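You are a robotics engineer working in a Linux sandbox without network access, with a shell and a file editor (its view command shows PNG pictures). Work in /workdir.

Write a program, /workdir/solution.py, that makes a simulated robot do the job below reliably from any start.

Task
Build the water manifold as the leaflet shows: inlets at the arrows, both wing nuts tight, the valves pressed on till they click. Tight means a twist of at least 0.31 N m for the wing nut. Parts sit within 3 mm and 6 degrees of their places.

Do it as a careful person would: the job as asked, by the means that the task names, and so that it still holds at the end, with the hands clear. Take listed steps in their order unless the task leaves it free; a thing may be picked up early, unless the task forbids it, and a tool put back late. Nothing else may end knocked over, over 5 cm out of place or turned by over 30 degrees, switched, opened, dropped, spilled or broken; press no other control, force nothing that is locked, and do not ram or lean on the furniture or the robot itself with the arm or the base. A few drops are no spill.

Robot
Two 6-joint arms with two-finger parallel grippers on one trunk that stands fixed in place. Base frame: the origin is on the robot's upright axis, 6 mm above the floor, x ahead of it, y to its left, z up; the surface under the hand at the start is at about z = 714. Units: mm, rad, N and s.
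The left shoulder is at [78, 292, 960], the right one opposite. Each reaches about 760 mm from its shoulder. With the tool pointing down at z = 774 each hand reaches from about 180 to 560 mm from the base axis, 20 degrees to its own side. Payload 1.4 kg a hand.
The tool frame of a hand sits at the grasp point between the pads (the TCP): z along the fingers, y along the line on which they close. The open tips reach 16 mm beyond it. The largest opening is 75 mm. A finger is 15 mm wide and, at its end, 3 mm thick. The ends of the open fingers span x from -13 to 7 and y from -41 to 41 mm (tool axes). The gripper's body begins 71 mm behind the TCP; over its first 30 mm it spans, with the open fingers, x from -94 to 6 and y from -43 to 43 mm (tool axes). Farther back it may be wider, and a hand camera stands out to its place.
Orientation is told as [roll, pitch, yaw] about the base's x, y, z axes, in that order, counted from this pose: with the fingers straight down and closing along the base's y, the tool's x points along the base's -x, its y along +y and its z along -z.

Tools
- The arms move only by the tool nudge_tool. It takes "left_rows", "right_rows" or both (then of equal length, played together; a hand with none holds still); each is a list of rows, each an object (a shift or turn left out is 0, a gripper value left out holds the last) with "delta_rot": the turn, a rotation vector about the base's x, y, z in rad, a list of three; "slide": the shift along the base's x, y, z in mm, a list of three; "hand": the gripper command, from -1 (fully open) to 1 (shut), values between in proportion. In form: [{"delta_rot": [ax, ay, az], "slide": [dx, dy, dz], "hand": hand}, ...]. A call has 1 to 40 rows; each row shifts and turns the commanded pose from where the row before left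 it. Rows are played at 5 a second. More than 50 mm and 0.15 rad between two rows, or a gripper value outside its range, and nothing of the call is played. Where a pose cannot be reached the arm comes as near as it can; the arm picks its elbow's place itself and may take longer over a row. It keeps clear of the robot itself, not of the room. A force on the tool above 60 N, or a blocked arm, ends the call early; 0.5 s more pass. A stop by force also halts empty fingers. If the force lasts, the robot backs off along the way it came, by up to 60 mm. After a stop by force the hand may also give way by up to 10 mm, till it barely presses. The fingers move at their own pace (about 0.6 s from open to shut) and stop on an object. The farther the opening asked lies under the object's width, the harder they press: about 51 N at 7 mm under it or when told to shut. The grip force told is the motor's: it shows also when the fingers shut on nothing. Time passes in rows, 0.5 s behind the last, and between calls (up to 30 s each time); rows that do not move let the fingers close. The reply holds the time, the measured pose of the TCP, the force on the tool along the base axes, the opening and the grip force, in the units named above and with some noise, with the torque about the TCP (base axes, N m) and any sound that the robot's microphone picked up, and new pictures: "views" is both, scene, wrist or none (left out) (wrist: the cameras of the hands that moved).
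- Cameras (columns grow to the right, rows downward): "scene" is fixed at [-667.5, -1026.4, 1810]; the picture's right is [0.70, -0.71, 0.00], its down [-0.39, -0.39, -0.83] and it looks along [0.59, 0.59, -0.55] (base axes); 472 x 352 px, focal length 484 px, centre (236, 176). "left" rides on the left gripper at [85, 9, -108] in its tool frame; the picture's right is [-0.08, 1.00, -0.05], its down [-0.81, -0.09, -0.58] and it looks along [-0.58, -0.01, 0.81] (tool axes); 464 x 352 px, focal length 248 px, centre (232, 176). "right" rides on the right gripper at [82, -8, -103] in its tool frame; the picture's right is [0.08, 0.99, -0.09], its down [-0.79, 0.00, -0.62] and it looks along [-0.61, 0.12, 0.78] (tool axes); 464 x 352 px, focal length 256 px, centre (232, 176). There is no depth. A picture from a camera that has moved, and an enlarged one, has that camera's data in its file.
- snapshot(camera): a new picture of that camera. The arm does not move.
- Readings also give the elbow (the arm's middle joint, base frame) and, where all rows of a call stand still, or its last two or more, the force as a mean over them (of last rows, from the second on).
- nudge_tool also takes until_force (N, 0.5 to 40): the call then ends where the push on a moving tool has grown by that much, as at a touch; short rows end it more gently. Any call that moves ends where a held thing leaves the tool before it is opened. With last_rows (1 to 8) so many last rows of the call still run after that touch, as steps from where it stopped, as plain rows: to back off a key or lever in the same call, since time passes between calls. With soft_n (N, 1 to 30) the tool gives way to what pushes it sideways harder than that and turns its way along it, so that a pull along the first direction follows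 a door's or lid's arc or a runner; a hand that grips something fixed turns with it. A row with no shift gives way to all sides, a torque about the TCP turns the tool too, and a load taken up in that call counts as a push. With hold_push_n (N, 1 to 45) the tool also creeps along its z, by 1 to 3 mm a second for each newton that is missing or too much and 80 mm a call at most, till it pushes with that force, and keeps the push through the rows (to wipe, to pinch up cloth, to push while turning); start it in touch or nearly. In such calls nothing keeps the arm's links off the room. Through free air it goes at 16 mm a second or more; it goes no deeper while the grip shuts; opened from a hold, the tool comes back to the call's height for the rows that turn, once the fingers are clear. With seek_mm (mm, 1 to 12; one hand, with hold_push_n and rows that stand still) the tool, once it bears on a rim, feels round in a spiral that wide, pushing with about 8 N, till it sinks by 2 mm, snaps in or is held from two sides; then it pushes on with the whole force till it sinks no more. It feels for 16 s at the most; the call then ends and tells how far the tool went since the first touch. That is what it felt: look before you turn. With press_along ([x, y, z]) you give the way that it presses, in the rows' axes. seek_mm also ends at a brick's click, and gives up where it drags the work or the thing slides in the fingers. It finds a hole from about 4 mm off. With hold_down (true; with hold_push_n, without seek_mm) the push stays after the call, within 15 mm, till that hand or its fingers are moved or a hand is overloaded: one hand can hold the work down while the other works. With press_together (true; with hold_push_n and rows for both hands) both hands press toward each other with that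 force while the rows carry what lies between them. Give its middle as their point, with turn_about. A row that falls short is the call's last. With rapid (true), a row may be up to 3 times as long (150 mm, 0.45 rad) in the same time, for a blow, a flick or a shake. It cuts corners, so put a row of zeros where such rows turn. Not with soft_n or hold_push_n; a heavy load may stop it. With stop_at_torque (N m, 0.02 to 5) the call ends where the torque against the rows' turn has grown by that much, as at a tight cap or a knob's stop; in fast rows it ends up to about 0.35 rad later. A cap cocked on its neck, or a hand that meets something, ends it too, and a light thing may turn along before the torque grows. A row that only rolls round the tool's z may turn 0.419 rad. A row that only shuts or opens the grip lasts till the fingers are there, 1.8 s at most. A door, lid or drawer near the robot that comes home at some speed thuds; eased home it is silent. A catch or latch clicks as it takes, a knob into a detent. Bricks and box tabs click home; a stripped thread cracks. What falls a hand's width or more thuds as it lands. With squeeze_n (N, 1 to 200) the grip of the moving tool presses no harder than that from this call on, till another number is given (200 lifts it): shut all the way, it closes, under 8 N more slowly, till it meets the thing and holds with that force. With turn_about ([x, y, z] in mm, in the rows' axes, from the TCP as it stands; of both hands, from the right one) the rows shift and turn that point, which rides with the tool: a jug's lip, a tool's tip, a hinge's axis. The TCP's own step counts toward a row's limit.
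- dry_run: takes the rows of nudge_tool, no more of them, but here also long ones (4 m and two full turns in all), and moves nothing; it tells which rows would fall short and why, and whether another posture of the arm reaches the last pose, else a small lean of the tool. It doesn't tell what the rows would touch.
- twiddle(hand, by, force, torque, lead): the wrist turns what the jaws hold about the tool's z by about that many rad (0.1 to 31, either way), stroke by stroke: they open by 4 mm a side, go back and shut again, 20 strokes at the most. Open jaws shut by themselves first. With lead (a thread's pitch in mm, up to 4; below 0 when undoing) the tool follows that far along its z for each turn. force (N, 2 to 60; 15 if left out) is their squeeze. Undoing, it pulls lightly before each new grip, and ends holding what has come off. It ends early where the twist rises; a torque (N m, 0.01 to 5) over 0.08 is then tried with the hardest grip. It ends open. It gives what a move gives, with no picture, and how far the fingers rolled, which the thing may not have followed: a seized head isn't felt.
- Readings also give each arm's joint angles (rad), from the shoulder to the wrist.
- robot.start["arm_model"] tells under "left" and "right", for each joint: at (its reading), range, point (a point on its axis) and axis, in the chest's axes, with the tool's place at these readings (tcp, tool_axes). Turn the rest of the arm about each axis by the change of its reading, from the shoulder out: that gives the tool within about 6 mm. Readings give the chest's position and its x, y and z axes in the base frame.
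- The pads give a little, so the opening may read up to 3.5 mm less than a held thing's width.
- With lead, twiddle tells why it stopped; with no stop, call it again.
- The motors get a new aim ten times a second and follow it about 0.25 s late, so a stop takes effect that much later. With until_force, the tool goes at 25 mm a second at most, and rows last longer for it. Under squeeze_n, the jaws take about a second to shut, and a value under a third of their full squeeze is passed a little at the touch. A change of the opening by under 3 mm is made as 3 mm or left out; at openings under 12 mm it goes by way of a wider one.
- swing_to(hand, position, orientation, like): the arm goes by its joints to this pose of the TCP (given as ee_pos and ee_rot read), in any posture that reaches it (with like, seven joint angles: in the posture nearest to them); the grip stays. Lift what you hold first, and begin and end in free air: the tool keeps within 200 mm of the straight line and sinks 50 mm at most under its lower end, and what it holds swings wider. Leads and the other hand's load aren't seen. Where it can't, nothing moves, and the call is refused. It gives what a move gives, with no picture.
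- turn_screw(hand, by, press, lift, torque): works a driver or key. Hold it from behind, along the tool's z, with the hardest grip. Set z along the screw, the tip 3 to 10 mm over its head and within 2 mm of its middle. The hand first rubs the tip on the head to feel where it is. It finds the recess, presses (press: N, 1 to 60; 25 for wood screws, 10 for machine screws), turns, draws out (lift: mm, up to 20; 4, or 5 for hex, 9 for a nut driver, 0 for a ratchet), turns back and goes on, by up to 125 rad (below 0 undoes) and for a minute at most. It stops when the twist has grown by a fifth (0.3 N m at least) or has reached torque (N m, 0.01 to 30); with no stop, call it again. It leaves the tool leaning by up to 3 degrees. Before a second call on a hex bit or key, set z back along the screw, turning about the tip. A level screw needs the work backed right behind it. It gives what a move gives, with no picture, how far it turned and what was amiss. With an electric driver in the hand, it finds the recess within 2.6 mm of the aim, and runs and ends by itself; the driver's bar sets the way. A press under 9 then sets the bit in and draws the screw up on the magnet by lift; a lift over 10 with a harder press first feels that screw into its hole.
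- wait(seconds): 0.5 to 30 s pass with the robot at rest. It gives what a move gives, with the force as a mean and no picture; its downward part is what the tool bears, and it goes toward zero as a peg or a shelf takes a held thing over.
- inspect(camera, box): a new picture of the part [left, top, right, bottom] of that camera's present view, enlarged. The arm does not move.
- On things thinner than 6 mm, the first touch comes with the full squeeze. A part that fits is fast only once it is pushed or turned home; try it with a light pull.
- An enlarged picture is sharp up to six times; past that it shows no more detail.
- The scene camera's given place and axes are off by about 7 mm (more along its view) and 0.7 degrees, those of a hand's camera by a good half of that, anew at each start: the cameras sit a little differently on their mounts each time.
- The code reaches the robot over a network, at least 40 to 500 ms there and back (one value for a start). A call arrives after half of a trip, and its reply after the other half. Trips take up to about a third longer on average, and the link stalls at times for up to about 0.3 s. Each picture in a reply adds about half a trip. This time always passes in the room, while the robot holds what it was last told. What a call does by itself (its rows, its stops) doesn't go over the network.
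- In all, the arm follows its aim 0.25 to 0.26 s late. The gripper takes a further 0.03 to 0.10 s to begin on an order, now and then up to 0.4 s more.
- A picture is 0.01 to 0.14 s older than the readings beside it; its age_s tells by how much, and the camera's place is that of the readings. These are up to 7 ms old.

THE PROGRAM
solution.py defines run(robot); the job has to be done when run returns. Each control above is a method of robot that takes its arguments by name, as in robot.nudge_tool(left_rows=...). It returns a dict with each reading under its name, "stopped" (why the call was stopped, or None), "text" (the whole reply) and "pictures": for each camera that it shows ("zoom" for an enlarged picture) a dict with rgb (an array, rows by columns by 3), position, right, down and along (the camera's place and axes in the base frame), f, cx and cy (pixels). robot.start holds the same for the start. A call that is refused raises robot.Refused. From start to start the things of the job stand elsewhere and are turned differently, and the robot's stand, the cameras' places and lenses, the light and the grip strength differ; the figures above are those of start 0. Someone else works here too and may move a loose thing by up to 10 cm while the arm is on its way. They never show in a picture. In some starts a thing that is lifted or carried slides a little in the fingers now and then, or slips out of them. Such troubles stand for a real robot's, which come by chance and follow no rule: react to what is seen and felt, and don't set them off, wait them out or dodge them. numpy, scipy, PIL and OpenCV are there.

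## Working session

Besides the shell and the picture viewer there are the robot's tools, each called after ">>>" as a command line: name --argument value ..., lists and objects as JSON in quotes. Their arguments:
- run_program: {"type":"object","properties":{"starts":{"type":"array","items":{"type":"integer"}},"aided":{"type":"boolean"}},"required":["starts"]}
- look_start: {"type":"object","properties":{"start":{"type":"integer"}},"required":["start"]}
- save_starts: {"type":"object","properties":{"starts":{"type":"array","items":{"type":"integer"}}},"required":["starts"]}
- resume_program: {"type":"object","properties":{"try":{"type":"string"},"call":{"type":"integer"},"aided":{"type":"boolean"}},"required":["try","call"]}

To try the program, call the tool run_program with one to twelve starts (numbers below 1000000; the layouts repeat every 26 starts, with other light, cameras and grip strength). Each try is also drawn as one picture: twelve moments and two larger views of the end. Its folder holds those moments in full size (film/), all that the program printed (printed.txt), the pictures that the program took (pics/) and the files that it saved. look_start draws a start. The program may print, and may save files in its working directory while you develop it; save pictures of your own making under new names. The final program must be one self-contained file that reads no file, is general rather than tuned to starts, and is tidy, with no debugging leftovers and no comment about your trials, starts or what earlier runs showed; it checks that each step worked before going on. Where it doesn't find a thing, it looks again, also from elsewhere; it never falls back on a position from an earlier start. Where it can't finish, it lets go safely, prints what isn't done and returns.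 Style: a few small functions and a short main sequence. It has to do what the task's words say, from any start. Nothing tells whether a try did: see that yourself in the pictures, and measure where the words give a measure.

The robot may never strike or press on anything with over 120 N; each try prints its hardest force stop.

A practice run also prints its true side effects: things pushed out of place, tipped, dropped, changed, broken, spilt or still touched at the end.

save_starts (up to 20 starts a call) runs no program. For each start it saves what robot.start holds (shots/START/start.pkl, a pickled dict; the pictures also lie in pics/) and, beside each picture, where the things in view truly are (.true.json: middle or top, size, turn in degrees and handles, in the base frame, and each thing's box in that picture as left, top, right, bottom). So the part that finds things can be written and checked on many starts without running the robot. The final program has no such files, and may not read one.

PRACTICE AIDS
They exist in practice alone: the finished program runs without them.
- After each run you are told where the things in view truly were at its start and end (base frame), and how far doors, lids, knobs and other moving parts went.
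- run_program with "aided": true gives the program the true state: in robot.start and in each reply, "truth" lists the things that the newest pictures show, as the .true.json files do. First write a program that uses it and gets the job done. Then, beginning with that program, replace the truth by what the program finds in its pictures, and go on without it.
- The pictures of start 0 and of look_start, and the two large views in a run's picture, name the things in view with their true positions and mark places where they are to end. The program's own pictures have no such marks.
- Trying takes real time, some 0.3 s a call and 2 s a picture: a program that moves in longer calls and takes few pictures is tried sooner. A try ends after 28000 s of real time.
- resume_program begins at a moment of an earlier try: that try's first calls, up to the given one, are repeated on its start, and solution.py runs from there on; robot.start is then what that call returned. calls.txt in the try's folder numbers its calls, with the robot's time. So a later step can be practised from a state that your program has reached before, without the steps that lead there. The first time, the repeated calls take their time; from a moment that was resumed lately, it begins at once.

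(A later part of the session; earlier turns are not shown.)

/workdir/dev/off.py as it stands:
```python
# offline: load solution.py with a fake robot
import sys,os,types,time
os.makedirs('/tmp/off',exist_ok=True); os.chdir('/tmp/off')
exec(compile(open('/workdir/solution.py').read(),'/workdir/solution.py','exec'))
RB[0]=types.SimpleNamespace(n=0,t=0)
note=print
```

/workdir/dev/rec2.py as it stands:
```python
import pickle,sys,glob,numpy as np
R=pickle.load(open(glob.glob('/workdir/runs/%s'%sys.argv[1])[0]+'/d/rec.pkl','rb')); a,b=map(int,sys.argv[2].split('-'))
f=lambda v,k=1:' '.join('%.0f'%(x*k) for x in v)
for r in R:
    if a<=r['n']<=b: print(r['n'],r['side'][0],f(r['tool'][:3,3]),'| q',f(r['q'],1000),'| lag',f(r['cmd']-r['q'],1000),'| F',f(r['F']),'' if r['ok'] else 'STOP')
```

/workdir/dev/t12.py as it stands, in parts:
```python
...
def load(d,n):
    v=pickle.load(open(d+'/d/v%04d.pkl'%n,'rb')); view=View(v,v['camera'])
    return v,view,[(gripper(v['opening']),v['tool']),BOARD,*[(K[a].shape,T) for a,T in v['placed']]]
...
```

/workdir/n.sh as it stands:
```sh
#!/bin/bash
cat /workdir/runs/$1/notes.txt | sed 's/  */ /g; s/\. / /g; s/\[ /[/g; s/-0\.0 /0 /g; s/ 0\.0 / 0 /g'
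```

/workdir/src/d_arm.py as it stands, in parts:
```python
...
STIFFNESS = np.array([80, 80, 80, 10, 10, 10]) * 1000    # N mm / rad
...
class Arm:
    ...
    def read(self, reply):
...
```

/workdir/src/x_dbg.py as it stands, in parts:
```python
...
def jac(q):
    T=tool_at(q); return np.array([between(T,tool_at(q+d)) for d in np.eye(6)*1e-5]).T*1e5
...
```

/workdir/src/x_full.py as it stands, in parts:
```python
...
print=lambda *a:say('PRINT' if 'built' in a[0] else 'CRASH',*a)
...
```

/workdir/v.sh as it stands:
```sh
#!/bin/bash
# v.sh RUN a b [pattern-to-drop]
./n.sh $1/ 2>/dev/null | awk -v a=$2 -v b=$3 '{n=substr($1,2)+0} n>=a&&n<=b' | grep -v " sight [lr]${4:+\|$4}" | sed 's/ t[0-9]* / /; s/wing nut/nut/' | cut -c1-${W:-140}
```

```bash
cd /workdir && cat > dev/an36.py <<'E'
exec(open('/workdir/dev/off.py').read())
import glob
# lag predicted by the force reading vs. lag by my own aim
def resid(r): return (r['cmd']-r['q'])+jac(r['q']).T@np.r_[r['F'],r['M']*1000]/STIFFNESS
f=lambda v:' '.join('%.0f'%(x*1000) for x in v)
if len(sys.argv)>2:
    a,b=map(int,sys.argv[2].split('-'))
    for r in pickle.load(open('/workdir/runs/%s/d/rec.pkl'%sys.argv[1],'rb')):
        if a<=r['n']<=b: print(r['n'],r['side'][0],f(r['q']),'|',f(resid(r)))
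else:
  for d in sorted(glob.glob('/workdir/runs/%s_*'%sys.argv[1])):
    R=pickle.load(open(d+'/d/rec.pkl','rb')); E=np.array([resid(r) for r in R]); big=[r['n'] for r,e in zip(R,E) if np.abs(e).max()>0.025]
    print(d[-11:],len(R),f(np.median(np.abs(E),0)),len(big),big[:1],[n for m,n in zip(big,big[1:]) if n-m>30])
E
python3 dev/an36.py 041; python3 dev/an36.py 041_start18 880-924
```

```text
Traceback (most recent call last):
  File "/workdir/dev/an36.py", line 13, in <module>
    print(d[-11:],len(R),f(np.median(np.abs(E),0)),len(big),big[:1],[n for m,n in zip(big,big[1:]) if n-m>30])
    ~~~~~^^^^^^^^^^^^^^^^^^^^^^^^^^^^^^^^^^^^^^^^^^^^^^^^^^^^^^^^^^^^^^^^^^^^^^^^^^^^^^^^^^^^^^^^^^^^^^^^^^^^^
  File "/workdir/solution.py", line 1525, in <lambda>
    print=lambda *a:say('PRINT' if 'built' in a[0] else 'CRASH',*a)
                    ~~~^^^^^^^^^^^^^^^^^^^^^^^^^^^^^^^^^^^^^^^^^^^^
  File "/workdir/solution.py", line 1455, in say
    def say(*a): note('#%d t%.0f'%(RB[0].n,RB[0].t),*a)
                 ~~~~^^^^^^^^^^^^^^^^^^^^^^^^^^^^^^^^^^
  File "/workdir/solution.py", line 1525, in <lambda>
    print=lambda *a:say('PRINT' if 'built' in a[0] else 'CRASH',*a)
                    ~~~^^^^^^^^^^^^^^^^^^^^^^^^^^^^^^^^^^^^^^^^^^^^
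  File "/workdir/solution.py", line 1455, in say
    def say(*a): note('#%d t%.0f'%(RB[0].n,RB[0].t),*a)
                 ~~~~^^^^^^^^^^^^^^^^^^^^^^^^^^^^^^^^^^
  File "/workdir/solution.py", line 1525, in <lambda>
    print=lambda *a:say('PRINT' if 'built' in a[0] else 'CRASH',*a)
                    ~~~^^^^^^^^^^^^^^^^^^^^^^^^^^^^^^^^^^^^^^^^^^^^
  File "/workdir/solution.py", line 1455, in say
    def say(*a): note('#%d t%.0f'%(RB[0].n,RB[0].t),*a)
                 ~~~~^^^^^^^^^^^^^^^^^^^^^^^^^^^^^^^^^^
  File "/workdir/solution.py", line 1525, in <lambda>
    print=lambda *a:say('PRINT' if 'built' in a[0] else 'CRASH',*a)
                    ~~~^^^^^^^^^^^^^^^^^^^^^^^^^^^^^^^^^^^^^^^^^^^^
  File "/workdir/solution.py", line 1455, in say
    def say(*a): note('#%d t%.0f'%(RB[0].n,RB[0].t),*a)
                 ~~~~^^^^^^^^^^^^^^^^^^^^^^^^^^^^^^^^^^
  File "/workdir/solution.py", line 1525, in <lambda>
    print=lambda *a:say('PRINT' if 'built' in a[0] else 'CRASH',*a)
                    ~~~^^^^^^^^^^^^^^^^^^^^^^^^^^^^^^^^^^^^^^^^^^^^
  File "/workdir/solution.py", line 1455, in say
    def say(*a): note('#%d t%.0f'%(RB[0].n,RB[0].t),*a)
                 ~~~~^^^^^^^^^^^^^^^^^^^^^^^^^^^^^^^^^^
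  File "/workdir/solution.py", line 1525, in <lambda>
    print=lambda *a:say('PRINT' if 'built' in a[0] else 'CRASH',*a)
                    ~~~^^^^^^^^^^^^^^^^^^^^^^^^^^^^^^^^^^^^^^^^^^^^
  File "/workdir/solution.py", line 1455, in say
    def say(*a): note('#%d t%.0f'%(RB[0].n,RB[0].t),*a)
                 ~~~~^^^^^^^^^^^^^^^^^^^^^^^^^^^^^^^^^^
  File "/workdir/solution.py", line 1525, in <lambda>
    print=lambda *a:say('PRINT' if 'built' in a[0] else 'CRASH',*a)
                    ~~~^^^^^^^^^^^^^^^^^^^^^^^^^^^^^^^^^^^^^^^^^^^^
  File "/workdir/solution.py", line 1455, in say
    def say(*a): note('#%d t%.0f'%(RB[0].n,RB[0].t),*a)
                 ~~~~^^^^^^^^^^^^^^^^^^^^^^^^^^^^^^^^^^
  File "/workdir/solution.py", line 1525, in <lambda>
    print=lambda *a:say('PRINT' if 'built' in a[0] else 'CRASH',*a)
                    ~~~^^^^^^^^^^^^^^^^^^^^^^^^^^^^^^^^^^^^^^^^^^^^
  File "/workdir/solution.py", line 1455, in say
    def say(*a): note('#%d t%.0f'%(RB[0].n,RB[0].t),*a)
                 ~~~~^^^^^^^^^^^^^^^^^^^^^^^^^^^^^^^^^^
  File "/workdir/solution.py", line 1525, in <lambda>
    print=lambda *a:say('PRINT' if 'built' in a[0] else 'CRASH',*a)
                    ~~~^^^^^^^^^^^^^^^^^^^^^^^^^^^^^^^^^^^^^^^^^^^^
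  File "/workdir/solution.py", line 1455, in say
    def say(*a): note('#%d t%.0f'%(RB[0].n,RB[0].t),*a)
                 ~~~~^^^^^^^^^^^^^^^^^^^^^^^^^^^^^^^^^^
  File "/workdir/solution.py", line 1525, in <lambda>
    print=lambda *a:say('PRINT' if 'built' in a[0] else 'CRASH',*a)
                    ~~~^^^^^^^^^^^^^^^^^^^^^^^^^^^^^^^^^^^^^^^^^^^^
  File "/workdir/solution.py", line 1455, in say
    def say(*a): note('#%d t%.0f'%(RB[0].n,RB[0].t),*a)
                 ~~~~^^^^^^^^^^^^^^^^^^^^^^^^^^^^^^^^^^
  File "/workdir/solution.py", line 1525, in <lambda>
    print=lambda *a:say('PRINT' if 'built' in a[0] else 'CRASH',*a)
                    ~~~^^^^^^^^^^^^^^^^^^^^^^^^^^^^^^^^^^^^^^^^^^^^
  File "/workdir/solution.py", line 1455, in say
    def say(*a): note('#%d t%.0f'%(RB[0].n,RB[0].t),*a)
                 ~~~~^^^^^^^^^^^^^^^^^^^^^^^^^^^^^^^^^^
  File "/workdir/solution.py", line 1525, in <lambda>
    print=lambda *a:say('PRINT' if 'built' in a[0] else 'CRASH',*a)
                    ~~~^^^^^^^^^^^^^^^^^^^^^^^^^^^^^^^^^^^^^^^^^^^^
  File "/workdir/solution.py", line 1455, in say
    def say(*a): note('#%d t%.0f'%(RB[0].n,RB[0].t),*a)
                 ~~~~^^^^^^^^^^^^^^^^^^^^^^^^^^^^^^^^^^
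  File "/workdir/solution.py", line 1525, in <lambda>
    print=lambda *a:say('PRINT' if 'built' in a[0] else 'CRASH',*a)
                    ~~~^^^^^^^^^^^^^^^^^^^^^^^^^^^^^^^^^^^^^^^^^^^^
  File "/workdir/solution.py", line 1455, in say
    def say(*a): note('#%d t%.0f'%(RB[0].n,RB[0].t),*a)
                 ~~~~^^^^^^^^^^^^^^^^^^^^^^^^^^^^^^^^^^
  File "/workdir/solution.py", line 1525, in <lambda>
    print=lambda *a:say('PRINT' if 'built' in a[0] else 'CRASH',*a)
                    ~~~^^^^^^^^^^^^^^^^^^^^^^^^^^^^^^^^^^^^^^^^^^^^
  File "/workdir/solution.py", line 1455, in say
    def say(*a): note('#%d t%.0f'%(RB[0].n,RB[0].t),*a)
                 ~~~~^^^^^^^^^^^^^^^^^^^^^^^^^^^^^^^^^^
  File "/workdir/solution.py", line 1525, in <lambda>
    print=lambda *a:say('PRINT' if 'built' in a[0] else 'CRASH',*a)
                    ~~~^^^^^^^^^^^^^^^^^^^^^^^^^^^^^^^^^^^^^^^^^^^^
  File "/workdir/solution.py", line 1455, in say
    def say(*a): note('#%d t%.0f'%(RB[0].n,RB[0].t),*a)
                 ~~~~^^^^^^^^^^^^^^^^^^^^^^^^^^^^^^^^^^
  File "/workdir/solution.py", line 1525, in <lambda>
    print=lambda *a:say('PRINT' if 'built' in a[0] else 'CRASH',*a)
                    ~~~^^^^^^^^^^^^^^^^^^^^^^^^^^^^^^^^^^^^^^^^^^^^
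  File "/workdir/solution.py", line 1455, in say
    def say(*a): note('#%d t%.0f'%(RB[0].n,RB[0].t),*a)
                 ~~~~^^^^^^^^^^^^^^^^^^^^^^^^^^^^^^^^^^
  File "/workdir/solution.py", line 1525, in <lambda>
    print=lambda *a:say('PRINT' if 'built' in a[0] else 'CRASH',*a)
                    ~~~^^^^^^^^^^^^^^^^^^^^^^^^^^^^^^^^^^^^^^^^^^^^
  File "/workdir/solution.py", line 1455, in say
    def say(*a): note('#%d t%.0f'%(RB[0].n,RB[0].t),*a)
                 ~~~~^^^^^^^^^^^^^^^^^^^^^^^^^^^^^^^^^^
  File "/workdir/solution.py", line 1525, in <lambda>
    print=lambda *a:say('PRINT' if 'built' in a[0] else 'CRASH',*a)
                    ~~~^^^^^^^^^^^^^^^^^^^^^^^^^^^^^^^^^^^^^^^^^^^^
  File "/workdir/solution.py", line 1455, in say
    def say(*a): note('#%d t%.0f'%(RB[0].n,RB[0].t),*a)
                 ~~~~^^^^^^^^^^^^^^^^^^^^^^^^^^^^^^^^^^
  File "/workdir/solution.py", line 1525, in <lambda>
    print=lambda *a:say('PRINT' if 'built' in a[0] else 'CRASH',*a)
                    ~~~^^^^^^^^^^^^^^^^^^^^^^^^^^^^^^^^^^^^^^^^^^^^
  File "/workdir/solution.py", line 1455, in say
    def say(*a): note('#%d t%.0f'%(RB[0].n,RB[0].t),*a)
                 ~~~~^^^^^^^^^^^^^^^^^^^^^^^^^^^^^^^^^^
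  File "/workdir/solution.py", line 1525, in <lambda>
    print=lambda *a:say('PRINT' if 'built' in a[0] else 'CRASH',*a)
                    ~~~^^^^^^^^^^^^^^^^^^^^^^^^^^^^^^^^^^^^^^^^^^^^
  File "/workdir/solution.py", line 1455, in say
    def say(*a): note('#%d t%.0f'%(RB[0].n,RB[0].t),*a)
                 ~~~~^^^^^^^^^^^^^^^^^^^^^^^^^^^^^^^^^^
  File "/workdir/solution.py", line 1525, in <lambda>
    print=lambda *a:say('PRINT' if 'built' in a[0] else 'CRASH',*a)
                    ~~~^^^^^^^^^^^^^^^^^^^^^^^^^^^^^^^^^^^^^^^^^^^^
  File "/workdir/solution.py", line 1455, in say
    def say(*a): note('#%d t%.0f'%(RB[0].n,RB[0].t),*a)
                 ~~~~^^^^^^^^^^^^^^^^^^^^^^^^^^^^^^^^^^
  File "/workdir/solution.py", line 1525, in <lambda>
    print=lambda *a:say('PRINT' if 'built' in a[0] else 'CRASH',*a)
                    ~~~^^^^^^^^^^^^^^^^^^^^^^^^^^^^^^^^^^^^^^^^^^^^
  File "/workdir/solution.py", line 1455, in say
    def say(*a): note('#%d t%.0f'%(RB[0].n,RB[0].t),*a)
                 ~~~~^^^^^^^^^^^^^^^^^^^^^^^^^^^^^^^^^^
  File "/workdir/solution.py", line 1525, in <lambda>
    print=lambda *a:say('PRINT' if 'built' in a[0] else 'CRASH',*a)
                    ~~~^^^^^^^^^^^^^^^^^^^^^^^^^^^^^^^^^^^^^^^^^^^^
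  File "/workdir/solution.py", line 1455, in say
    def say(*a): note('#%d t%.0f'%(RB[0].n,RB[0].t),*a)
                 ~~~~^^^^^^^^^^^^^^^^^^^^^^^^^^^^^^^^^^
  File "/workdir/solution.py", line 1525, in <lambda>
    print=lambda *a:say('PRINT' if 'built' in a[0] else 'CRASH',*a)
                    ~~~^^^^^^^^^^^^^^^^^^^^^^^^^^^^^^^^^^^^^^^^^^^^
  File "/workdir/solution.py", line 1455, in say
    def say(*a): note('#%d t%.0f'%(RB[0].n,RB[0].t),*a)
                 ~~~~^^^^^^^^^^^^^^^^^^^^^^^^^^^^^^^^^^
  File "/workdir/solution.py", line 1525, in <lambda>
    print=lambda *a:say('PRINT' if 'built' in a[0] else 'CRASH',*a)
                    ~~~^^^^^^^^^^^^^^^^^^^^^^^^^^^^^^^^^^^^^^^^^^^^
  File "/workdir/solution.py", line 1455, in say
    def say(*a): note('#%d t%.0f'%(RB[0].n,RB[0].t),*a)
                 ~~~~^^^^^^^^^^^^^^^^^^^^^^^^^^^^^^^^^^
  File "/workdir/solution.py", line 1525, in <lambda>
    print=lambda *a:say('PRINT' if 'built' in a[0] else 'CRASH',*a)
                    ~~~^^^^^^^^^^^^^^^^^^^^^^^^^^^^^^^^^^^^^^^^^^^^
  File "/workdir/solution.py", line 1455, in say
    def say(*a): note('#%d t%.0f'%(RB[0].n,RB[0].t),*a)
                 ~~~~^^^^^^^^^^^^^^^^^^^^^^^^^^^^^^^^^^
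  File "/workdir/solution.py", line 1525, in <lambda>
    print=lambda *a:say('PRINT' if 'built' in a[0] else 'CRASH',*a)
                    ~~~^^^^^^^^^^^^^^^^^^^^^^^^^^^^^^^^^^^^^^^^^^^^
  File "/workdir/solution.py", line 1455, in say
    def say(*a): note('#%d t%.0f'%(RB[0].n,RB[0].t),*a)
                 ~~~~^^^^^^^^^^^^^^^^^^^^^^^^^^^^^^^^^^
  File "/workdir/solution.py", line 1525, in <lambda>
    print=lambda *a:say('PRINT' if 'built' in a[0] else 'CRASH',*a)
                    ~~~^^^^^^^^^^^^^^^^^^^^^^^^^^^^^^^^^^^^^^^^^^^^
  File "/workdir/solution.py", line 1455, in say
    def say(*a): note('#%d t%.0f'%(RB[0].n,RB[0].t),*a)
                 ~~~~^^^^^^^^^^^^^^^^^^^^^^^^^^^^^^^^^^
  File "/workdir/solution.py", line 1525, in <lambda>
    print=lambda *a:say('PRINT' if 'built' in a[0] else 'CRASH',*a)
                    ~~~^^^^^^^^^^^^^^^^^^^^^^^^^^^^^^^^^^^^^^^^^^^^
  File "/workdir/solution.py", line 1455, in say
    def say(*a): note('#%d t%.0f'%(RB[0].n,RB[0].t),*a)
                 ~~~~^^^^^^^^^^^^^^^^^^^^^^^^^^^^^^^^^^
  File "/workdir/solution.py", line 1525, in <lambda>
    print=lambda *a:say('PRINT' if 'built' in a[0] else 'CRASH',*a)
                    ~~~^^^^^^^^^^^^^^^^^^^^^^^^^^^^^^^^^^^^^^^^^^^^
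  File "/workdir/solution.py", line 1455, in say
    def say(*a): note('#%d t%.0f'%(RB[0].n,RB[0].t),*a)
                 ~~~~^^^^^^^^^^^^^^^^^^^^^^^^^^^^^^^^^^
  File "/workdir/solution.py", line 1525, in <lambda>
    print=lambda *a:say('PRINT' if 'built' in a[0] else 'CRASH',*a)
                    ~~~^^^^^^^^^^^^^^^^^^^^^^^^^^^^^^^^^^^^^^^^^^^^
  File "/workdir/solution.py", line 1455, in say
    def say(*a): note('#%d t%.0f'%(RB[0].n,RB[0].t),*a)
                 ~~~~^^^^^^^^^^^^^^^^^^^^^^^^^^^^^^^^^^
  File "/workdir/solution.py", line 1525, in <lambda>
    print=lambda *a:say('PRINT' if 'built' in a[0] else 'CRASH',*a)
                    ~~~^^^^^^^^^^^^^^^^^^^^^^^^^^^^^^^^^^^^^^^^^^^^
  File "/workdir/solution.py", line 1455, in say
    def say(*a): note('#%d t%.0f'%(RB[0].n,RB[0].t),*a)
                 ~~~~^^^^^^^^^^^^^^^^^^^^^^^^^^^^^^^^^^
  File "/workdir/solution.py", line 1525, in <lambda>
    print=lambda *a:say('PRINT' if 'built' in a[0] else 'CRASH',*a)
                    ~~~^^^^^^^^^^^^^^^^^^^^^^^^^^^^^^^^^^^^^^^^^^^^
  File "/workdir/solution.py", line 1455, in say
    def say(*a): note('#%d t%.0f'%(RB[0].n,RB[0].t),*a)
                 ~~~~^^^^^^^^^^^^^^^^^^^^^^^^^^^^^^^^^^
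  File "/workdir/solution.py", line 1525, in <lambda>
    print=lambda *a:say('PRINT' if 'built' in a[0] else 'CRASH',*a)
                    ~~~^^^^^^^^^^^^^^^^^^^^^^^^^^^^^^^^^^^^^^^^^^^^
  File "/workdir/solution.py", line 1455, in say
    def say(*a): note('#%d t%.0f'%(RB[0].n,RB[0].t),*a)
                 ~~~~^^^^^^^^^^^^^^^^^^^^^^^^^^^^^^^^^^
  File "/workdir/solution.py", line 1525, in <lambda>
    print=lambda *a:say('PRINT' if 'built' in a[0] else 'CRASH',*a)
                    ~~~^^^^^^^^^^^^^^^^^^^^^^^^^^^^^^^^^^^^^^^^^^^^
  File "/workdir/solution.py", line 1455, in say
    def say(*a): note('#%d t%.0f'%(RB[0].n,RB[0].t),*a)
                 ~~~~^^^^^^^^^^^^^^^^^^^^^^^^^^^^^^^^^^
  File "/workdir/solution.py", line 1525, in <lambda>
    print=lambda *a:say('PRINT' if 'built' in a[0] else 'CRASH',*a)
                    ~~~^^^^^^^^^^^^^^^^^^^^^^^^^^^^^^^^^^^^^^^^^^^^
  File "/workdir/solution.py", line 1455, in say
    def say(*a): note('#%d t%.0f'%(RB[0].n,RB[0].t),*a)
                 ~~~~^^^^^^^^^^^^^^^^^^^^^^^^^^^^^^^^^^
  File "/workdir/solution.py", line 1525, in <lambda>
    print=lambda *a:say('PRINT' if 'built' in a[0] else 'CRASH',*a)
                    ~~~^^^^^^^^^^^^^^^^^^^^^^^^^^^^^^^^^^^^^^^^^^^^
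  File "/workdir/solution.py", line 1455, in say
    def say(*a): note('#%d t%.0f'%(RB[0].n,RB[0].t),*a)
                 ~~~~^^^^^^^^^^^^^^^^^^^^^^^^^^^^^^^^^^
  File "/workdir/solution.py", line 1525, in <lambda>
    print=lambda *a:say('PRINT' if 'built' in a[0] else 'CRASH',*a)
                    ~~~^^^^^^^^^^^^^^^^^^^^^^^^^^^^^^^^^^^^^^^^^^^^
  File "/workdir/solution.py", line 1455, in say
    def say(*a): note('#%d t%.0f'%(RB[0].n,RB[0].t),*a)
                 ~~~~^^^^^^^^^^^^^^^^^^^^^^^^^^^^^^^^^^
  File "/workdir/solution.py", line 1525, in <lambda>
    print=lambda *a:say('PRINT' if 'built' in a[0] else 'CRASH',*a)
                    ~~~^^^^^^^^^^^^^^^^^^^^^^^^^^^^^^^^^^^^^^^^^^^^
  File "/workdir/solution.py", line 1455, in say
    def say(*a): note('#%d t%.0f'%(RB[0].n,RB[0].t),*a)
                 ~~~~^^^^^^^^^^^^^^^^^^^^^^^^^^^^^^^^^^
  File "/workdir/solution.py", line 1525, in <lambda>
    print=lambda *a:say('PRINT' if 'built' in a[0] else 'CRASH',*a)
                    ~~~^^^^^^^^^^^^^^^^^^^^^^^^^^^^^^^^^^^^^^^^^^^^
  File "/workdir/solution.py", line 1455, in say
    def say(*a): note('#%d t%.0f'%(RB[0].n,RB[0].t),*a)
                 ~~~~^^^^^^^^^^^^^^^^^^^^^^^^^^^^^^^^^^
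  File "/workdir/solution.py", line 1525, in <lambda>
    print=lambda *a:say('PRINT' if 'built' in a[0] else 'CRASH',*a)
                    ~~~^^^^^^^^^^^^^^^^^^^^^^^^^^^^^^^^^^^^^^^^^^^^
  File "/workdir/solution.py", line 1455, in say
    def say(*a): note('#%d t%.0f'%(RB[0].n,RB[0].t),*a)
                 ~~~~^^^^^^^^^^^^^^^^^^^^^^^^^^^^^^^^^^
  File "/workdir/solution.py", line 1525, in <lambda>
    print=lambda *a:say('PRINT' if 'built' in a[0] else 'CRASH',*a)
                    ~~~^^^^^^^^^^^^^^^^^^^^^^^^^^^^^^^^^^^^^^^^^^^^
  File "/workdir/solution.py", line 1455, in say
    def say(*a): note('#%d t%.0f'%(RB[0].n,RB[0].t),*a)
                 ~~~~^^^^^^^^^^^^^^^^^^^^^^^^^^^^^^^^^^
< truncated lines 257-2755 >
...    ~~~^^^^^^^^^^^^^^^^^^^^^^^^^^^^^^^^^^^^^^^^^^^^
  File "/workdir/solution.py", line 1455, in say
    def say(*a): note('#%d t%.0f'%(RB[0].n,RB[0].t),*a)
                 ~~~~^^^^^^^^^^^^^^^^^^^^^^^^^^^^^^^^^^
  File "/workdir/solution.py", line 1525, in <lambda>
    print=lambda *a:say('PRINT' if 'built' in a[0] else 'CRASH',*a)
                    ~~~^^^^^^^^^^^^^^^^^^^^^^^^^^^^^^^^^^^^^^^^^^^^
  File "/workdir/solution.py", line 1455, in say
    def say(*a): note('#%d t%.0f'%(RB[0].n,RB[0].t),*a)
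                 ~~~~^^^^^^^^^^^^^^^^^^^^^^^^^^^^^^^^^^
  File "/workdir/solution.py", line 1525, in <lambda>
    print=lambda *a:say('PRINT' if 'built' in a[0] else 'CRASH',*a)
                    ~~~^^^^^^^^^^^^^^^^^^^^^^^^^^^^^^^^^^^^^^^^^^^^
  File "/workdir/solution.py", line 1455, in say
    def say(*a): note('#%d t%.0f'%(RB[0].n,RB[0].t),*a)
                 ~~~~^^^^^^^^^^^^^^^^^^^^^^^^^^^^^^^^^^
  File "/workdir/solution.py", line 1525, in <lambda>
    print=lambda *a:say('PRINT' if 'built' in a[0] else 'CRASH',*a)
                    ~~~^^^^^^^^^^^^^^^^^^^^^^^^^^^^^^^^^^^^^^^^^^^^
  File "/workdir/solution.py", line 1455, in say
    def say(*a): note('#%d t%.0f'%(RB[0].n,RB[0].t),*a)
                 ~~~~^^^^^^^^^^^^^^^^^^^^^^^^^^^^^^^^^^
  File "/workdir/solution.py", line 1525, in <lambda>
    print=lambda *a:say('PRINT' if 'built' in a[0] else 'CRASH',*a)
                    ~~~^^^^^^^^^^^^^^^^^^^^^^^^^^^^^^^^^^^^^^^^^^^^
  File "/workdir/solution.py", line 1455, in say
    def say(*a): note('#%d t%.0f'%(RB[0].n,RB[0].t),*a)
                 ~~~~^^^^^^^^^^^^^^^^^^^^^^^^^^^^^^^^^^
  File "/workdir/solution.py", line 1525, in <lambda>
    print=lambda *a:say('PRINT' if 'built' in a[0] else 'CRASH',*a)
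                    ~~~^^^^^^^^^^^^^^^^^^^^^^^^^^^^^^^^^^^^^^^^^^^^
  File "/workdir/solution.py", line 1455, in say
    def say(*a): note('#%d t%.0f'%(RB[0].n,RB[0].t),*a)
                 ~~~~^^^^^^^^^^^^^^^^^^^^^^^^^^^^^^^^^^
  File "/workdir/solution.py", line 1525, in <lambda>
    print=lambda *a:say('PRINT' if 'built' in a[0] else 'CRASH',*a)
                    ~~~^^^^^^^^^^^^^^^^^^^^^^^^^^^^^^^^^^^^^^^^^^^^
  File "/workdir/solution.py", line 1455, in say
    def say(*a): note('#%d t%.0f'%(RB[0].n,RB[0].t),*a)
                 ~~~~^^^^^^^^^^^^^^^^^^^^^^^^^^^^^^^^^^
  File "/workdir/solution.py", line 1525, in <lambda>
    print=lambda *a:say('PRINT' if 'built' in a[0] else 'CRASH',*a)
                    ~~~^^^^^^^^^^^^^^^^^^^^^^^^^^^^^^^^^^^^^^^^^^^^
  File "/workdir/solution.py", line 1455, in say
    def say(*a): note('#%d t%.0f'%(RB[0].n,RB[0].t),*a)
                 ~~~~^^^^^^^^^^^^^^^^^^^^^^^^^^^^^^^^^^
  File "/workdir/solution.py", line 1525, in <lambda>
    print=lambda *a:say('PRINT' if 'built' in a[0] else 'CRASH',*a)
                    ~~~^^^^^^^^^^^^^^^^^^^^^^^^^^^^^^^^^^^^^^^^^^^^
  File "/workdir/solution.py", line 1455, in say
    def say(*a): note('#%d t%.0f'%(RB[0].n,RB[0].t),*a)
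                 ~~~~^^^^^^^^^^^^^^^^^^^^^^^^^^^^^^^^^^
  File "/workdir/solution.py", line 1525, in <lambda>
    print=lambda *a:say('PRINT' if 'built' in a[0] else 'CRASH',*a)
                    ~~~^^^^^^^^^^^^^^^^^^^^^^^^^^^^^^^^^^^^^^^^^^^^
  File "/workdir/solution.py", line 1455, in say
    def say(*a): note('#%d t%.0f'%(RB[0].n,RB[0].t),*a)
                 ~~~~^^^^^^^^^^^^^^^^^^^^^^^^^^^^^^^^^^
  File "/workdir/solution.py", line 1525, in <lambda>
    print=lambda *a:say('PRINT' if 'built' in a[0] else 'CRASH',*a)
                    ~~~^^^^^^^^^^^^^^^^^^^^^^^^^^^^^^^^^^^^^^^^^^^^
  File "/workdir/solution.py", line 1455, in say
    def say(*a): note('#%d t%.0f'%(RB[0].n,RB[0].t),*a)
                 ~~~~^^^^^^^^^^^^^^^^^^^^^^^^^^^^^^^^^^
  File "/workdir/solution.py", line 1525, in <lambda>
    print=lambda *a:say('PRINT' if 'built' in a[0] else 'CRASH',*a)
                    ~~~^^^^^^^^^^^^^^^^^^^^^^^^^^^^^^^^^^^^^^^^^^^^
  File "/workdir/solution.py", line 1455, in say
    def say(*a): note('#%d t%.0f'%(RB[0].n,RB[0].t),*a)
                 ~~~~^^^^^^^^^^^^^^^^^^^^^^^^^^^^^^^^^^
  File "/workdir/solution.py", line 1525, in <lambda>
    print=lambda *a:say('PRINT' if 'built' in a[0] else 'CRASH',*a)
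                    ~~~^^^^^^^^^^^^^^^^^^^^^^^^^^^^^^^^^^^^^^^^^^^^
  File "/workdir/solution.py", line 1455, in say
    def say(*a): note('#%d t%.0f'%(RB[0].n,RB[0].t),*a)
                 ~~~~^^^^^^^^^^^^^^^^^^^^^^^^^^^^^^^^^^
  File "/workdir/solution.py", line 1525, in <lambda>
    print=lambda *a:say('PRINT' if 'built' in a[0] else 'CRASH',*a)
                    ~~~^^^^^^^^^^^^^^^^^^^^^^^^^^^^^^^^^^^^^^^^^^^^
  File "/workdir/solution.py", line 1455, in say
    def say(*a): note('#%d t%.0f'%(RB[0].n,RB[0].t),*a)
                 ~~~~^^^^^^^^^^^^^^^^^^^^^^^^^^^^^^^^^^
  File "/workdir/solution.py", line 1525, in <lambda>
    print=lambda *a:say('PRINT' if 'built' in a[0] else 'CRASH',*a)
                    ~~~^^^^^^^^^^^^^^^^^^^^^^^^^^^^^^^^^^^^^^^^^^^^
  File "/workdir/solution.py", line 1455, in say
    def say(*a): note('#%d t%.0f'%(RB[0].n,RB[0].t),*a)
                 ~~~~^^^^^^^^^^^^^^^^^^^^^^^^^^^^^^^^^^
  File "/workdir/solution.py", line 1525, in <lambda>
    print=lambda *a:say('PRINT' if 'built' in a[0] else 'CRASH',*a)
                    ~~~^^^^^^^^^^^^^^^^^^^^^^^^^^^^^^^^^^^^^^^^^^^^
  File "/workdir/solution.py", line 1455, in say
    def say(*a): note('#%d t%.0f'%(RB[0].n,RB[0].t),*a)
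                 ~~~~^^^^^^^^^^^^^^^^^^^^^^^^^^^^^^^^^^
  File "/workdir/solution.py", line 1525, in <lambda>
    print=lambda *a:say('PRINT' if 'built' in a[0] else 'CRASH',*a)
                    ~~~^^^^^^^^^^^^^^^^^^^^^^^^^^^^^^^^^^^^^^^^^^^^
  File "/workdir/solution.py", line 1455, in say
    def say(*a): note('#%d t%.0f'%(RB[0].n,RB[0].t),*a)
                 ~~~~^^^^^^^^^^^^^^^^^^^^^^^^^^^^^^^^^^
  File "/workdir/solution.py", line 1525, in <lambda>
    print=lambda *a:say('PRINT' if 'built' in a[0] else 'CRASH',*a)
                    ~~~^^^^^^^^^^^^^^^^^^^^^^^^^^^^^^^^^^^^^^^^^^^^
  File "/workdir/solution.py", line 1455, in say
    def say(*a): note('#%d t%.0f'%(RB[0].n,RB[0].t),*a)
                 ~~~~^^^^^^^^^^^^^^^^^^^^^^^^^^^^^^^^^^
  File "/workdir/solution.py", line 1525, in <lambda>
    print=lambda *a:say('PRINT' if 'built' in a[0] else 'CRASH',*a)
                    ~~~^^^^^^^^^^^^^^^^^^^^^^^^^^^^^^^^^^^^^^^^^^^^
  File "/workdir/solution.py", line 1455, in say
    def say(*a): note('#%d t%.0f'%(RB[0].n,RB[0].t),*a)
                 ~~~~^^^^^^^^^^^^^^^^^^^^^^^^^^^^^^^^^^
  File "/workdir/solution.py", line 1525, in <lambda>
    print=lambda *a:say('PRINT' if 'built' in a[0] else 'CRASH',*a)
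                    ~~~^^^^^^^^^^^^^^^^^^^^^^^^^^^^^^^^^^^^^^^^^^^^
  File "/workdir/solution.py", line 1455, in say
    def say(*a): note('#%d t%.0f'%(RB[0].n,RB[0].t),*a)
                 ~~~~^^^^^^^^^^^^^^^^^^^^^^^^^^^^^^^^^^
  File "/workdir/solution.py", line 1525, in <lambda>
    print=lambda *a:say('PRINT' if 'built' in a[0] else 'CRASH',*a)
                    ~~~^^^^^^^^^^^^^^^^^^^^^^^^^^^^^^^^^^^^^^^^^^^^
  File "/workdir/solution.py", line 1455, in say
    def say(*a): note('#%d t%.0f'%(RB[0].n,RB[0].t),*a)
                 ~~~~^^^^^^^^^^^^^^^^^^^^^^^^^^^^^^^^^^
  File "/workdir/solution.py", line 1525, in <lambda>
    print=lambda *a:say('PRINT' if 'built' in a[0] else 'CRASH',*a)
                    ~~~^^^^^^^^^^^^^^^^^^^^^^^^^^^^^^^^^^^^^^^^^^^^
  File "/workdir/solution.py", line 1455, in say
    def say(*a): note('#%d t%.0f'%(RB[0].n,RB[0].t),*a)
                 ~~~~^^^^^^^^^^^^^^^^^^^^^^^^^^^^^^^^^^
  File "/workdir/solution.py", line 1525, in <lambda>
    print=lambda *a:say('PRINT' if 'built' in a[0] else 'CRASH',*a)
                    ~~~^^^^^^^^^^^^^^^^^^^^^^^^^^^^^^^^^^^^^^^^^^^^
  File "/workdir/solution.py", line 1455, in say
    def say(*a): note('#%d t%.0f'%(RB[0].n,RB[0].t),*a)
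                 ~~~~^^^^^^^^^^^^^^^^^^^^^^^^^^^^^^^^^^
  File "/workdir/solution.py", line 1525, in <lambda>
    print=lambda *a:say('PRINT' if 'built' in a[0] else 'CRASH',*a)
                    ~~~^^^^^^^^^^^^^^^^^^^^^^^^^^^^^^^^^^^^^^^^^^^^
  File "/workdir/solution.py", line 1455, in say
    def say(*a): note('#%d t%.0f'%(RB[0].n,RB[0].t),*a)
                 ~~~~^^^^^^^^^^^^^^^^^^^^^^^^^^^^^^^^^^
  File "/workdir/solution.py", line 1525, in <lambda>
    print=lambda *a:say('PRINT' if 'built' in a[0] else 'CRASH',*a)
                    ~~~^^^^^^^^^^^^^^^^^^^^^^^^^^^^^^^^^^^^^^^^^^^^
  File "/workdir/solution.py", line 1455, in say
    def say(*a): note('#%d t%.0f'%(RB[0].n,RB[0].t),*a)
                 ~~~~^^^^^^^^^^^^^^^^^^^^^^^^^^^^^^^^^^
  File "/workdir/solution.py", line 1525, in <lambda>
    print=lambda *a:say('PRINT' if 'built' in a[0] else 'CRASH',*a)
                    ~~~^^^^^^^^^^^^^^^^^^^^^^^^^^^^^^^^^^^^^^^^^^^^
  File "/workdir/solution.py", line 1455, in say
    def say(*a): note('#%d t%.0f'%(RB[0].n,RB[0].t),*a)
                 ~~~~^^^^^^^^^^^^^^^^^^^^^^^^^^^^^^^^^^
  File "/workdir/solution.py", line 1525, in <lambda>
    print=lambda *a:say('PRINT' if 'built' in a[0] else 'CRASH',*a)
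                    ~~~^^^^^^^^^^^^^^^^^^^^^^^^^^^^^^^^^^^^^^^^^^^^
  File "/workdir/solution.py", line 1455, in say
    def say(*a): note('#%d t%.0f'%(RB[0].n,RB[0].t),*a)
                 ~~~~^^^^^^^^^^^^^^^^^^^^^^^^^^^^^^^^^^
  File "/workdir/solution.py", line 1525, in <lambda>
    print=lambda *a:say('PRINT' if 'built' in a[0] else 'CRASH',*a)
                    ~~~^^^^^^^^^^^^^^^^^^^^^^^^^^^^^^^^^^^^^^^^^^^^
  File "/workdir/solution.py", line 1455, in say
    def say(*a): note('#%d t%.0f'%(RB[0].n,RB[0].t),*a)
                 ~~~~^^^^^^^^^^^^^^^^^^^^^^^^^^^^^^^^^^
  File "/workdir/solution.py", line 1525, in <lambda>
    print=lambda *a:say('PRINT' if 'built' in a[0] else 'CRASH',*a)
                    ~~~^^^^^^^^^^^^^^^^^^^^^^^^^^^^^^^^^^^^^^^^^^^^
  File "/workdir/solution.py", line 1455, in say
    def say(*a): note('#%d t%.0f'%(RB[0].n,RB[0].t),*a)
                 ~~~~^^^^^^^^^^^^^^^^^^^^^^^^^^^^^^^^^^
  File "/workdir/solution.py", line 1525, in <lambda>
    print=lambda *a:say('PRINT' if 'built' in a[0] else 'CRASH',*a)
                    ~~~^^^^^^^^^^^^^^^^^^^^^^^^^^^^^^^^^^^^^^^^^^^^
  File "/workdir/solution.py", line 1455, in say
    def say(*a): note('#%d t%.0f'%(RB[0].n,RB[0].t),*a)
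                 ~~~~^^^^^^^^^^^^^^^^^^^^^^^^^^^^^^^^^^
  File "/workdir/solution.py", line 1525, in <lambda>
    print=lambda *a:say('PRINT' if 'built' in a[0] else 'CRASH',*a)
                    ~~~^^^^^^^^^^^^^^^^^^^^^^^^^^^^^^^^^^^^^^^^^^^^
  File "/workdir/solution.py", line 1455, in say
    def say(*a): note('#%d t%.0f'%(RB[0].n,RB[0].t),*a)
                 ~~~~^^^^^^^^^^^^^^^^^^^^^^^^^^^^^^^^^^
  File "/workdir/solution.py", line 1525, in <lambda>
    print=lambda *a:say('PRINT' if 'built' in a[0] else 'CRASH',*a)
                    ~~~^^^^^^^^^^^^^^^^^^^^^^^^^^^^^^^^^^^^^^^^^^^^
  File "/workdir/solution.py", line 1455, in say
    def say(*a): note('#%d t%.0f'%(RB[0].n,RB[0].t),*a)
                 ~~~~^^^^^^^^^^^^^^^^^^^^^^^^^^^^^^^^^^
  File "/workdir/solution.py", line 1525, in <lambda>
    print=lambda *a:say('PRINT' if 'built' in a[0] else 'CRASH',*a)
                    ~~~^^^^^^^^^^^^^^^^^^^^^^^^^^^^^^^^^^^^^^^^^^^^
  File "/workdir/solution.py", line 1455, in say
    def say(*a): note('#%d t%.0f'%(RB[0].n,RB[0].t),*a)
                 ~~~~^^^^^^^^^^^^^^^^^^^^^^^^^^^^^^^^^^
  File "/workdir/solution.py", line 1525, in <lambda>
    print=lambda *a:say('PRINT' if 'built' in a[0] else 'CRASH',*a)
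                    ~~~^^^^^^^^^^^^^^^^^^^^^^^^^^^^^^^^^^^^^^^^^^^^
  File "/workdir/solution.py", line 1455, in say
    def say(*a): note('#%d t%.0f'%(RB[0].n,RB[0].t),*a)
                 ~~~~^^^^^^^^^^^^^^^^^^^^^^^^^^^^^^^^^^
  File "/workdir/solution.py", line 1525, in <lambda>
    print=lambda *a:say('PRINT' if 'built' in a[0] else 'CRASH',*a)
                    ~~~^^^^^^^^^^^^^^^^^^^^^^^^^^^^^^^^^^^^^^^^^^^^
  File "/workdir/solution.py", line 1455, in say
    def say(*a): note('#%d t%.0f'%(RB[0].n,RB[0].t),*a)
                 ~~~~^^^^^^^^^^^^^^^^^^^^^^^^^^^^^^^^^^
  File "/workdir/solution.py", line 1525, in <lambda>
    print=lambda *a:say('PRINT' if 'built' in a[0] else 'CRASH',*a)
                    ~~~^^^^^^^^^^^^^^^^^^^^^^^^^^^^^^^^^^^^^^^^^^^^
  File "/workdir/solution.py", line 1455, in say
    def say(*a): note('#%d t%.0f'%(RB[0].n,RB[0].t),*a)
                 ~~~~^^^^^^^^^^^^^^^^^^^^^^^^^^^^^^^^^^
  File "/workdir/solution.py", line 1525, in <lambda>
    print=lambda *a:say('PRINT' if 'built' in a[0] else 'CRASH',*a)
                    ~~~^^^^^^^^^^^^^^^^^^^^^^^^^^^^^^^^^^^^^^^^^^^^
  File "/workdir/solution.py", line 1455, in say
    def say(*a): note('#%d t%.0f'%(RB[0].n,RB[0].t),*a)
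                 ~~~~^^^^^^^^^^^^^^^^^^^^^^^^^^^^^^^^^^
  File "/workdir/solution.py", line 1525, in <lambda>
    print=lambda *a:say('PRINT' if 'built' in a[0] else 'CRASH',*a)
                    ~~~^^^^^^^^^^^^^^^^^^^^^^^^^^^^^^^^^^^^^^^^^^^^
  File "/workdir/solution.py", line 1455, in say
    def say(*a): note('#%d t%.0f'%(RB[0].n,RB[0].t),*a)
                 ~~~~^^^^^^^^^^^^^^^^^^^^^^^^^^^^^^^^^^
  File "/workdir/solution.py", line 1525, in <lambda>
    print=lambda *a:say('PRINT' if 'built' in a[0] else 'CRASH',*a)
                    ~~~^^^^^^^^^^^^^^^^^^^^^^^^^^^^^^^^^^^^^^^^^^^^
  File "/workdir/solution.py", line 1455, in say
    def say(*a): note('#%d t%.0f'%(RB[0].n,RB[0].t),*a)
                 ~~~~^^^^^^^^^^^^^^^^^^^^^^^^^^^^^^^^^^
  File "/workdir/solution.py", line 1525, in <lambda>
    print=lambda *a:say('PRINT' if 'built' in a[0] else 'CRASH',*a)
                    ~~~^^^^^^^^^^^^^^^^^^^^^^^^^^^^^^^^^^^^^^^^^^^^
  File "/workdir/solution.py", line 1455, in say
    def say(*a): note('#%d t%.0f'%(RB[0].n,RB[0].t),*a)
                 ~~~~^^^^^^^^^^^^^^^^^^^^^^^^^^^^^^^^^^
  File "/workdir/solution.py", line 1525, in <lambda>
    print=lambda *a:say('PRINT' if 'built' in a[0] else 'CRASH',*a)
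                    ~~~^^^^^^^^^^^^^^^^^^^^^^^^^^^^^^^^^^^^^^^^^^^^
  File "/workdir/solution.py", line 1455, in say
    def say(*a): note('#%d t%.0f'%(RB[0].n,RB[0].t),*a)
                 ~~~~^^^^^^^^^^^^^^^^^^^^^^^^^^^^^^^^^^
  File "/workdir/solution.py", line 1525, in <lambda>
    print=lambda *a:say('PRINT' if 'built' in a[0] else 'CRASH',*a)
                    ~~~^^^^^^^^^^^^^^^^^^^^^^^^^^^^^^^^^^^^^^^^^^^^
RecursionError: maximum recursion depth exceeded
Traceback (most recent call last):
  File "/workdir/dev/an36.py", line 9, in <module>
    if a<=r['n']<=b: print(r['n'],r['side'][0],f(r['q']),'|',f(resid(r)))
                     ~~~~~^^^^^^^^^^^^^^^^^^^^^^^^^^^^^^^^^^^^^^^^^^^^^^^
  File "/workdir/solution.py", line 1525, in <lambda>
    print=lambda *a:say('PRINT' if 'built' in a[0] else 'CRASH',*a)
                                   ^^^^^^^^^^^^^^^
TypeError: argument of type 'int' is not iterable
```

```bash
cd /workdir && sed -i 's/^note=print/import builtins; print=note=builtins.print; sys.tracebacklimit=4/' dev/off.py && python3 dev/an36.py 041 2>&1 | tail -14 | cut -c1-150; python3 dev/an36.py 041_start18 893-924 2>&1 | tail -22
```

```text
/041_start1 445 5 24 8 59 10 10 354 [1] []
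041_start11 412 5 22 6 45 10 9 298 [1] []
041_start15 178 4 22 9 30 12 7 124 [1] []
041_start17 521 4 25 9 56 10 9 434 [1] []
041_start18 920 6 21 7 43 11 10 678 [1] [1048]
041_start19 688 5 23 8 49 10 10 514 [1] []
041_start22 741 5 21 7 33 9 9 500 [1] []
041_start25 714 5 21 8 48 9 11 536 [1] []
/041_start3 646 5 25 8 75 12 11 526 [2] []
/041_start5 98 5 28 10 99 14 9 89 [1] []
/041_start7 287 4 23 9 47 11 8 246 [1] []
/041_start9 809 4 23 8 54 9 9 672 [1] []
893 l -707 150 2710 -559 -267 161 | -2 7 5 -64 28 -6
896 l -711 360 2725 -776 -270 158 | -2 4 0 -65 1 -5
897 l -713 409 2717 -840 -281 157 | -4 11 -4 -1 -12 -2
899 l -712 407 2718 -837 -278 158 | -2 7 5 21 -3 1
900 l -703 146 2694 -565 -286 161 | 1 -3 -0 74 -27 6
901 l -703 146 2695 -565 -288 163 | 4 -6 -1 71 -14 7
904 r -520 -479 1949 1278 -26 -67 | -1 -17 15 7 6 25
905 l 499 -473 1959 1316 -9 -48 | 5 -4 -9 20 -3 -10
906 r 852 651 1573 895 0 1566 | 21 33 15 102 8 27
908 r 866 681 1611 822 -6 1597 | 15 20 27 -12 0 44
909 r 870 727 1645 751 -5 1605 | 19 16 19 -41 31 46
910 r 870 703 1626 794 -5 1605 | 15 -23 -2 -49 2 52
911 r 871 724 1640 752 -3 1605 | 14 20 23 -27 7 47
912 r 870 702 1639 796 -2 1605 | 15 -30 10 -103 -1 59
913 r 871 728 1645 759 -1 1604 | 14 15 27 -35 10 52
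914 r 872 698 1632 794 -5 1608 | 13 -13 3 9 -3 36
915 r 872 723 1641 755 -2 1609 | 17 20 22 -31 24 44
916 r 872 724 1642 755 -3 1609 | 14 16 25 4 14 30
917 r 856 647 1587 895 -2 1607 | 4 -23 1 -17 15 43
921 r 549 1004 632 1523 23 -1907 | 16 -25 85 -18 4 41
924 r 560 978 775 1399 -0 -1889 | 31 -74 50 -253 -32 16
```

```bash
cd /workdir && python3 dev/rec2.py 041_start18 780-917 2>&1 | grep " r " | cut -d'|' -f1,3 | awk 'NR%2==0' | tail -22; grep "swing_to" runs/041_start18/calls.txt | awk '{printf "%s ",$1}' | cut -c1-400 | tail -c 150; grep -ci refus runs/041_start*/calls.txt | tr '\n' ' ' | sed 's/runs.041_start//g; s/.calls.txt//g'
```

```text
906 r -153 67 90 | lag 20 25 -6 -20 11 51 
909 r -159 70 44 | lag 17 26 27 -28 17 47 
911 r -158 72 46 | lag 18 26 27 -24 19 48 
913 r -161 68 44 | lag 18 22 31 -32 17 49 
915 r -159 71 46 | lag 17 26 26 -29 18 44 
917 r -158 68 87 | lag 2 -39 -7 -5 24 45 
020 1024 1026 1028 1030 1032 1034 1036 1039 1041 1043 1045 1054 1078 1080 1082 1084 1086 1088 1090 1092 1094 1099 1101 1120 1162 1182 1208 1242 1262 
1:0 11:0 15:0 17:0 18:0 19:0 22:0 25:0 3:0 5:0 7:0 9:0 
```

```bash
cd /workdir && python3 dev/rec2.py 041_start18 300-906 2>&1 | grep " r " | tail -9; grep "swing_to {'hand': 'right" runs/041_start18/calls.log | awk '{n=substr($1,2)+0} n<906' | tail -2 | cut -c1-200; python3 - <<'E' 2>&1 | tail -14
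import pickle,glob,numpy as np
for d in sorted(glob.glob('/workdir/runs/041_*')):
    R=pickle.load(open(d+'/d/rec.pkl','rb')); out=[]
    for s in('left','right'):
        r=[x for x in R if x['side']==s]; L=np.array([x['cmd']-x['q'] for x in r])[:,[0,4,5]]*1000
        bad=[r[i]['n'] for i in range(len(r)-6) if (np.abs(L[i:i+6]).min(0)>[18,26,26]).any()]
        out+=[s[0],len(bad),[n for m,n in zip([-99]+bad,bad) if n-m>30]]
    print(d[-7:],*out)
E
```

```text
471 r -1 -95 80 | q 500 859 1255 1020 -4 -931 | lag -14 27 -19 3 4 60 | F -7 -4 0 
472 r -1 -95 80 | q 487 884 1209 1040 -2 -753 | lag -16 29 -23 5 12 77 | F -7 -3 0 
473 r -2 -95 81 | q 474 905 1169 1060 -5 -570 | lag -19 29 -22 4 16 87 | F -4 -2 2 
475 r -1 -95 81 | q 477 906 1165 1063 -8 -575 | lag -3 -1 4 -4 3 6 | F 0 1 0 
476 r -2 -96 109 | q 475 878 1101 1161 -10 -578 | lag -10 -36 -19 10 4 -12 | F 0 0 -3 
477 r -2 -96 109 | q 473 876 1104 1158 -9 -578 | lag -8 -34 -21 13 3 -12 | F 1 1 -3 
478 r -238 -366 306 | q -521 -479 1949 1278 -26 -65 | lag -2 -15 17 14 -2 23 | F 3 1 2 
904 r -238 -366 306 | q -520 -479 1949 1278 -26 -67 | lag -2 -16 17 14 -2 25 | F 0 0 0 
906 r -153 67 90 | q 852 651 1573 895 0 1566 | lag 20 25 -6 -20 11 51 | F -3 -4 0 
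#460 swing_to {'hand': 'right', 'position': [455.7, -121.6, 817.3], 'orientation': [0.017, -0.007, -1.058], 'like': [0.326, 0.759, 0.0, 1.433, 0.93, 1.574, 1.384]}
#474 swing_to {'hand': 'right', 'position': [459.2, -122.8, 817.0], 'orientation': [-0.009, -0.004, 1.044], 'like': [0.473, 0.906, 0.0, 1.169, 1.059, 1.576, -0.569]}
_start1 l 0 [] r 5 [79, 424]
start11 l 0 [] r 4 [458]
start15 l 0 [] r 0 []
start17 l 7 [179] r 1 [551]
start18 l 2 [779, 1313] r 63 [468, 906]
start19 l 0 [] r 1 [728]
start22 l 5 [791] r 9 [165]
start25 l 3 [443] r 8 [457, 701]
_start3 l 7 [95, 582] r 8 [596, 839]
_start5 l 0 [] r 0 []
_start7 l 5 [107] r 10 [71]
_start9 l 3 [777] r 1 [481]
```

```bash
cd /workdir && export W=125; D="sight failed\|wiggle\|plan\|dest"; echo S19; ./v.sh 041_start19 962 979 "$D" | head -9; echo S1; ./v.sh 041_start1 500 545 "$D" | tail -9; echo S7; ./v.sh 041_start7 240 415 "$D" | awk '!/stroke/||NR%3==0' | tail -14
```

```text
S19
#965 lower [-0.5 -0.3 1.2 0.2 -0.1 -0.1] [0.3 -0.2 1.3]
#965 insert True [-0.5 -0.3 1.2 0.2 -0.1 -0.1]
#968 bear -24 [-5.3 -3.9 -9.4 -1.4 1.2 0.2] [-0.7 1 25.6] 22.9
#969 bear -32 [-6.9 -5.8 -16.0 -2.1 1.8 0.3] [1 1.7 29.1] 22.9
#970 TEXT heard: snap | stops so far: 1 | stopped in row 7 (right hand): the arm was blocked []
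#971 TEXT stops so far: 1 []
#971 bear -40 [-1.5 0.4 -3.3 -0.2 0.1 0.2] [-0.2 0.4 0.2] 22.9
#972 TEXT stops so far: 1 []
#972 press True [-43.9 44.3 55.8 0.1 -0.1 -180.0]
S1
#510 refit nut [-131.5 439.9 -16.4 0.2 0.6 133.3] d [-1.5 -2.4 -1.4 -1.6 0.9 2.1] 0.78
#516 take nut ('left', '[1.1 0 17.8 -179.6 -0.3 -0.1]', 14.8, 13.8, '[-133.0 441.5 46.5 -179.5 0.3 133.5]')
#518 refit nut [-132.3 440.3 29.0 1.3 0.5 134.4] d [-0.1 -0.3 0.3 -0.8 0.9 0.7] 0.81
#521 refit nut [3.4 93.8 116.7 -0.3 -3.3 44.1] d [0.5 0.1 0.2 2.6 -1.6 -1.3] 0.70
#524 refit nut [1.0 94.4 83.1 -1.9 1.3 46.6] d [0.2 0 0.6 -2.5 -0.2 1.7] 0.75
#535 lower [1.4 -1.7 3.0 -0.6 -0.6 -0.2] [-6.2 5 0.5]
#535 insert True [1.4 -1.7 3.0 -0.6 -0.6 -0.2]
#541 refit nut None d None 0.08
#545 search nut [-130.4 65.2 -13.8 91.7 -0.6 -74.7] 0.56 vis 0.25
S7
#297 refit nut [-110.1 -282.8 49.0 14.3 -0.4 69.5] d [-0.9 0.5 0.3 0 -0.5 -0.6] 0.85
#300 lower [-2.4 -0.7 2.3 -0.9 0.5 -0.2] [-6.9 1.2 7.7]
#306 refit nut [-110.9 -284.5 1.7 -3.1 -1.1 69.6] d [1.5 0.4 -0.5 0.9 -3.7 -0.2] 0.79
#309 refit nut [-111.7 -284.3 -0.4 -0.8 -1.8 66.4] d [-0.8 0.3 -0.7 1.5 1.9 -3.1] 0.83
#313 take nut ('right', '[-0.2 0 17.2 179.6 -5.2 179.9]', 14.8, 14.3, '[-112.6 -283.7 61.6 -179.3 -3.3 -113.5]')
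#315 refit nut [-112.0 -283.4 45.7 -1.9 -2.4 65.8] d [-0.1 -0.3 1.2 0.1 -0.9 -0.9] 0.85
#318 refit nut [-0.2 -96.2 113.1 1.6 0.9 -104.6] d [0.1 0.5 0.3 1.0 -1.7 0.1] 0.75
#321 refit nut [1.5 -96.0 85.5 0.2 0.4 -105.1] d [0 0.2 0.1 0.6 0.1 -0.2] 0.71
#330 lower [0.5 1.2 1.5 0 -0.2 0.0] [-9 0.1 1.3]
#330 insert True [0.5 1.2 1.5 0 -0.2 0.0]
#336 refit nut [0.0 -93.9 67.8 1.5 1.0 -104.9] d [-0.4 0 1.3 0.6 -1.5 0.1] 0.81
#348 stroke 52>-90 0.07 13.7 z 66.0
#391 stroke 91>-90 0.07 13.7 z 64.4
#415 CRASH Stopped: a nut jams above its strap Not fitted: wing nut, wing nut, red valve, red valve, blue valve, blue valve
```

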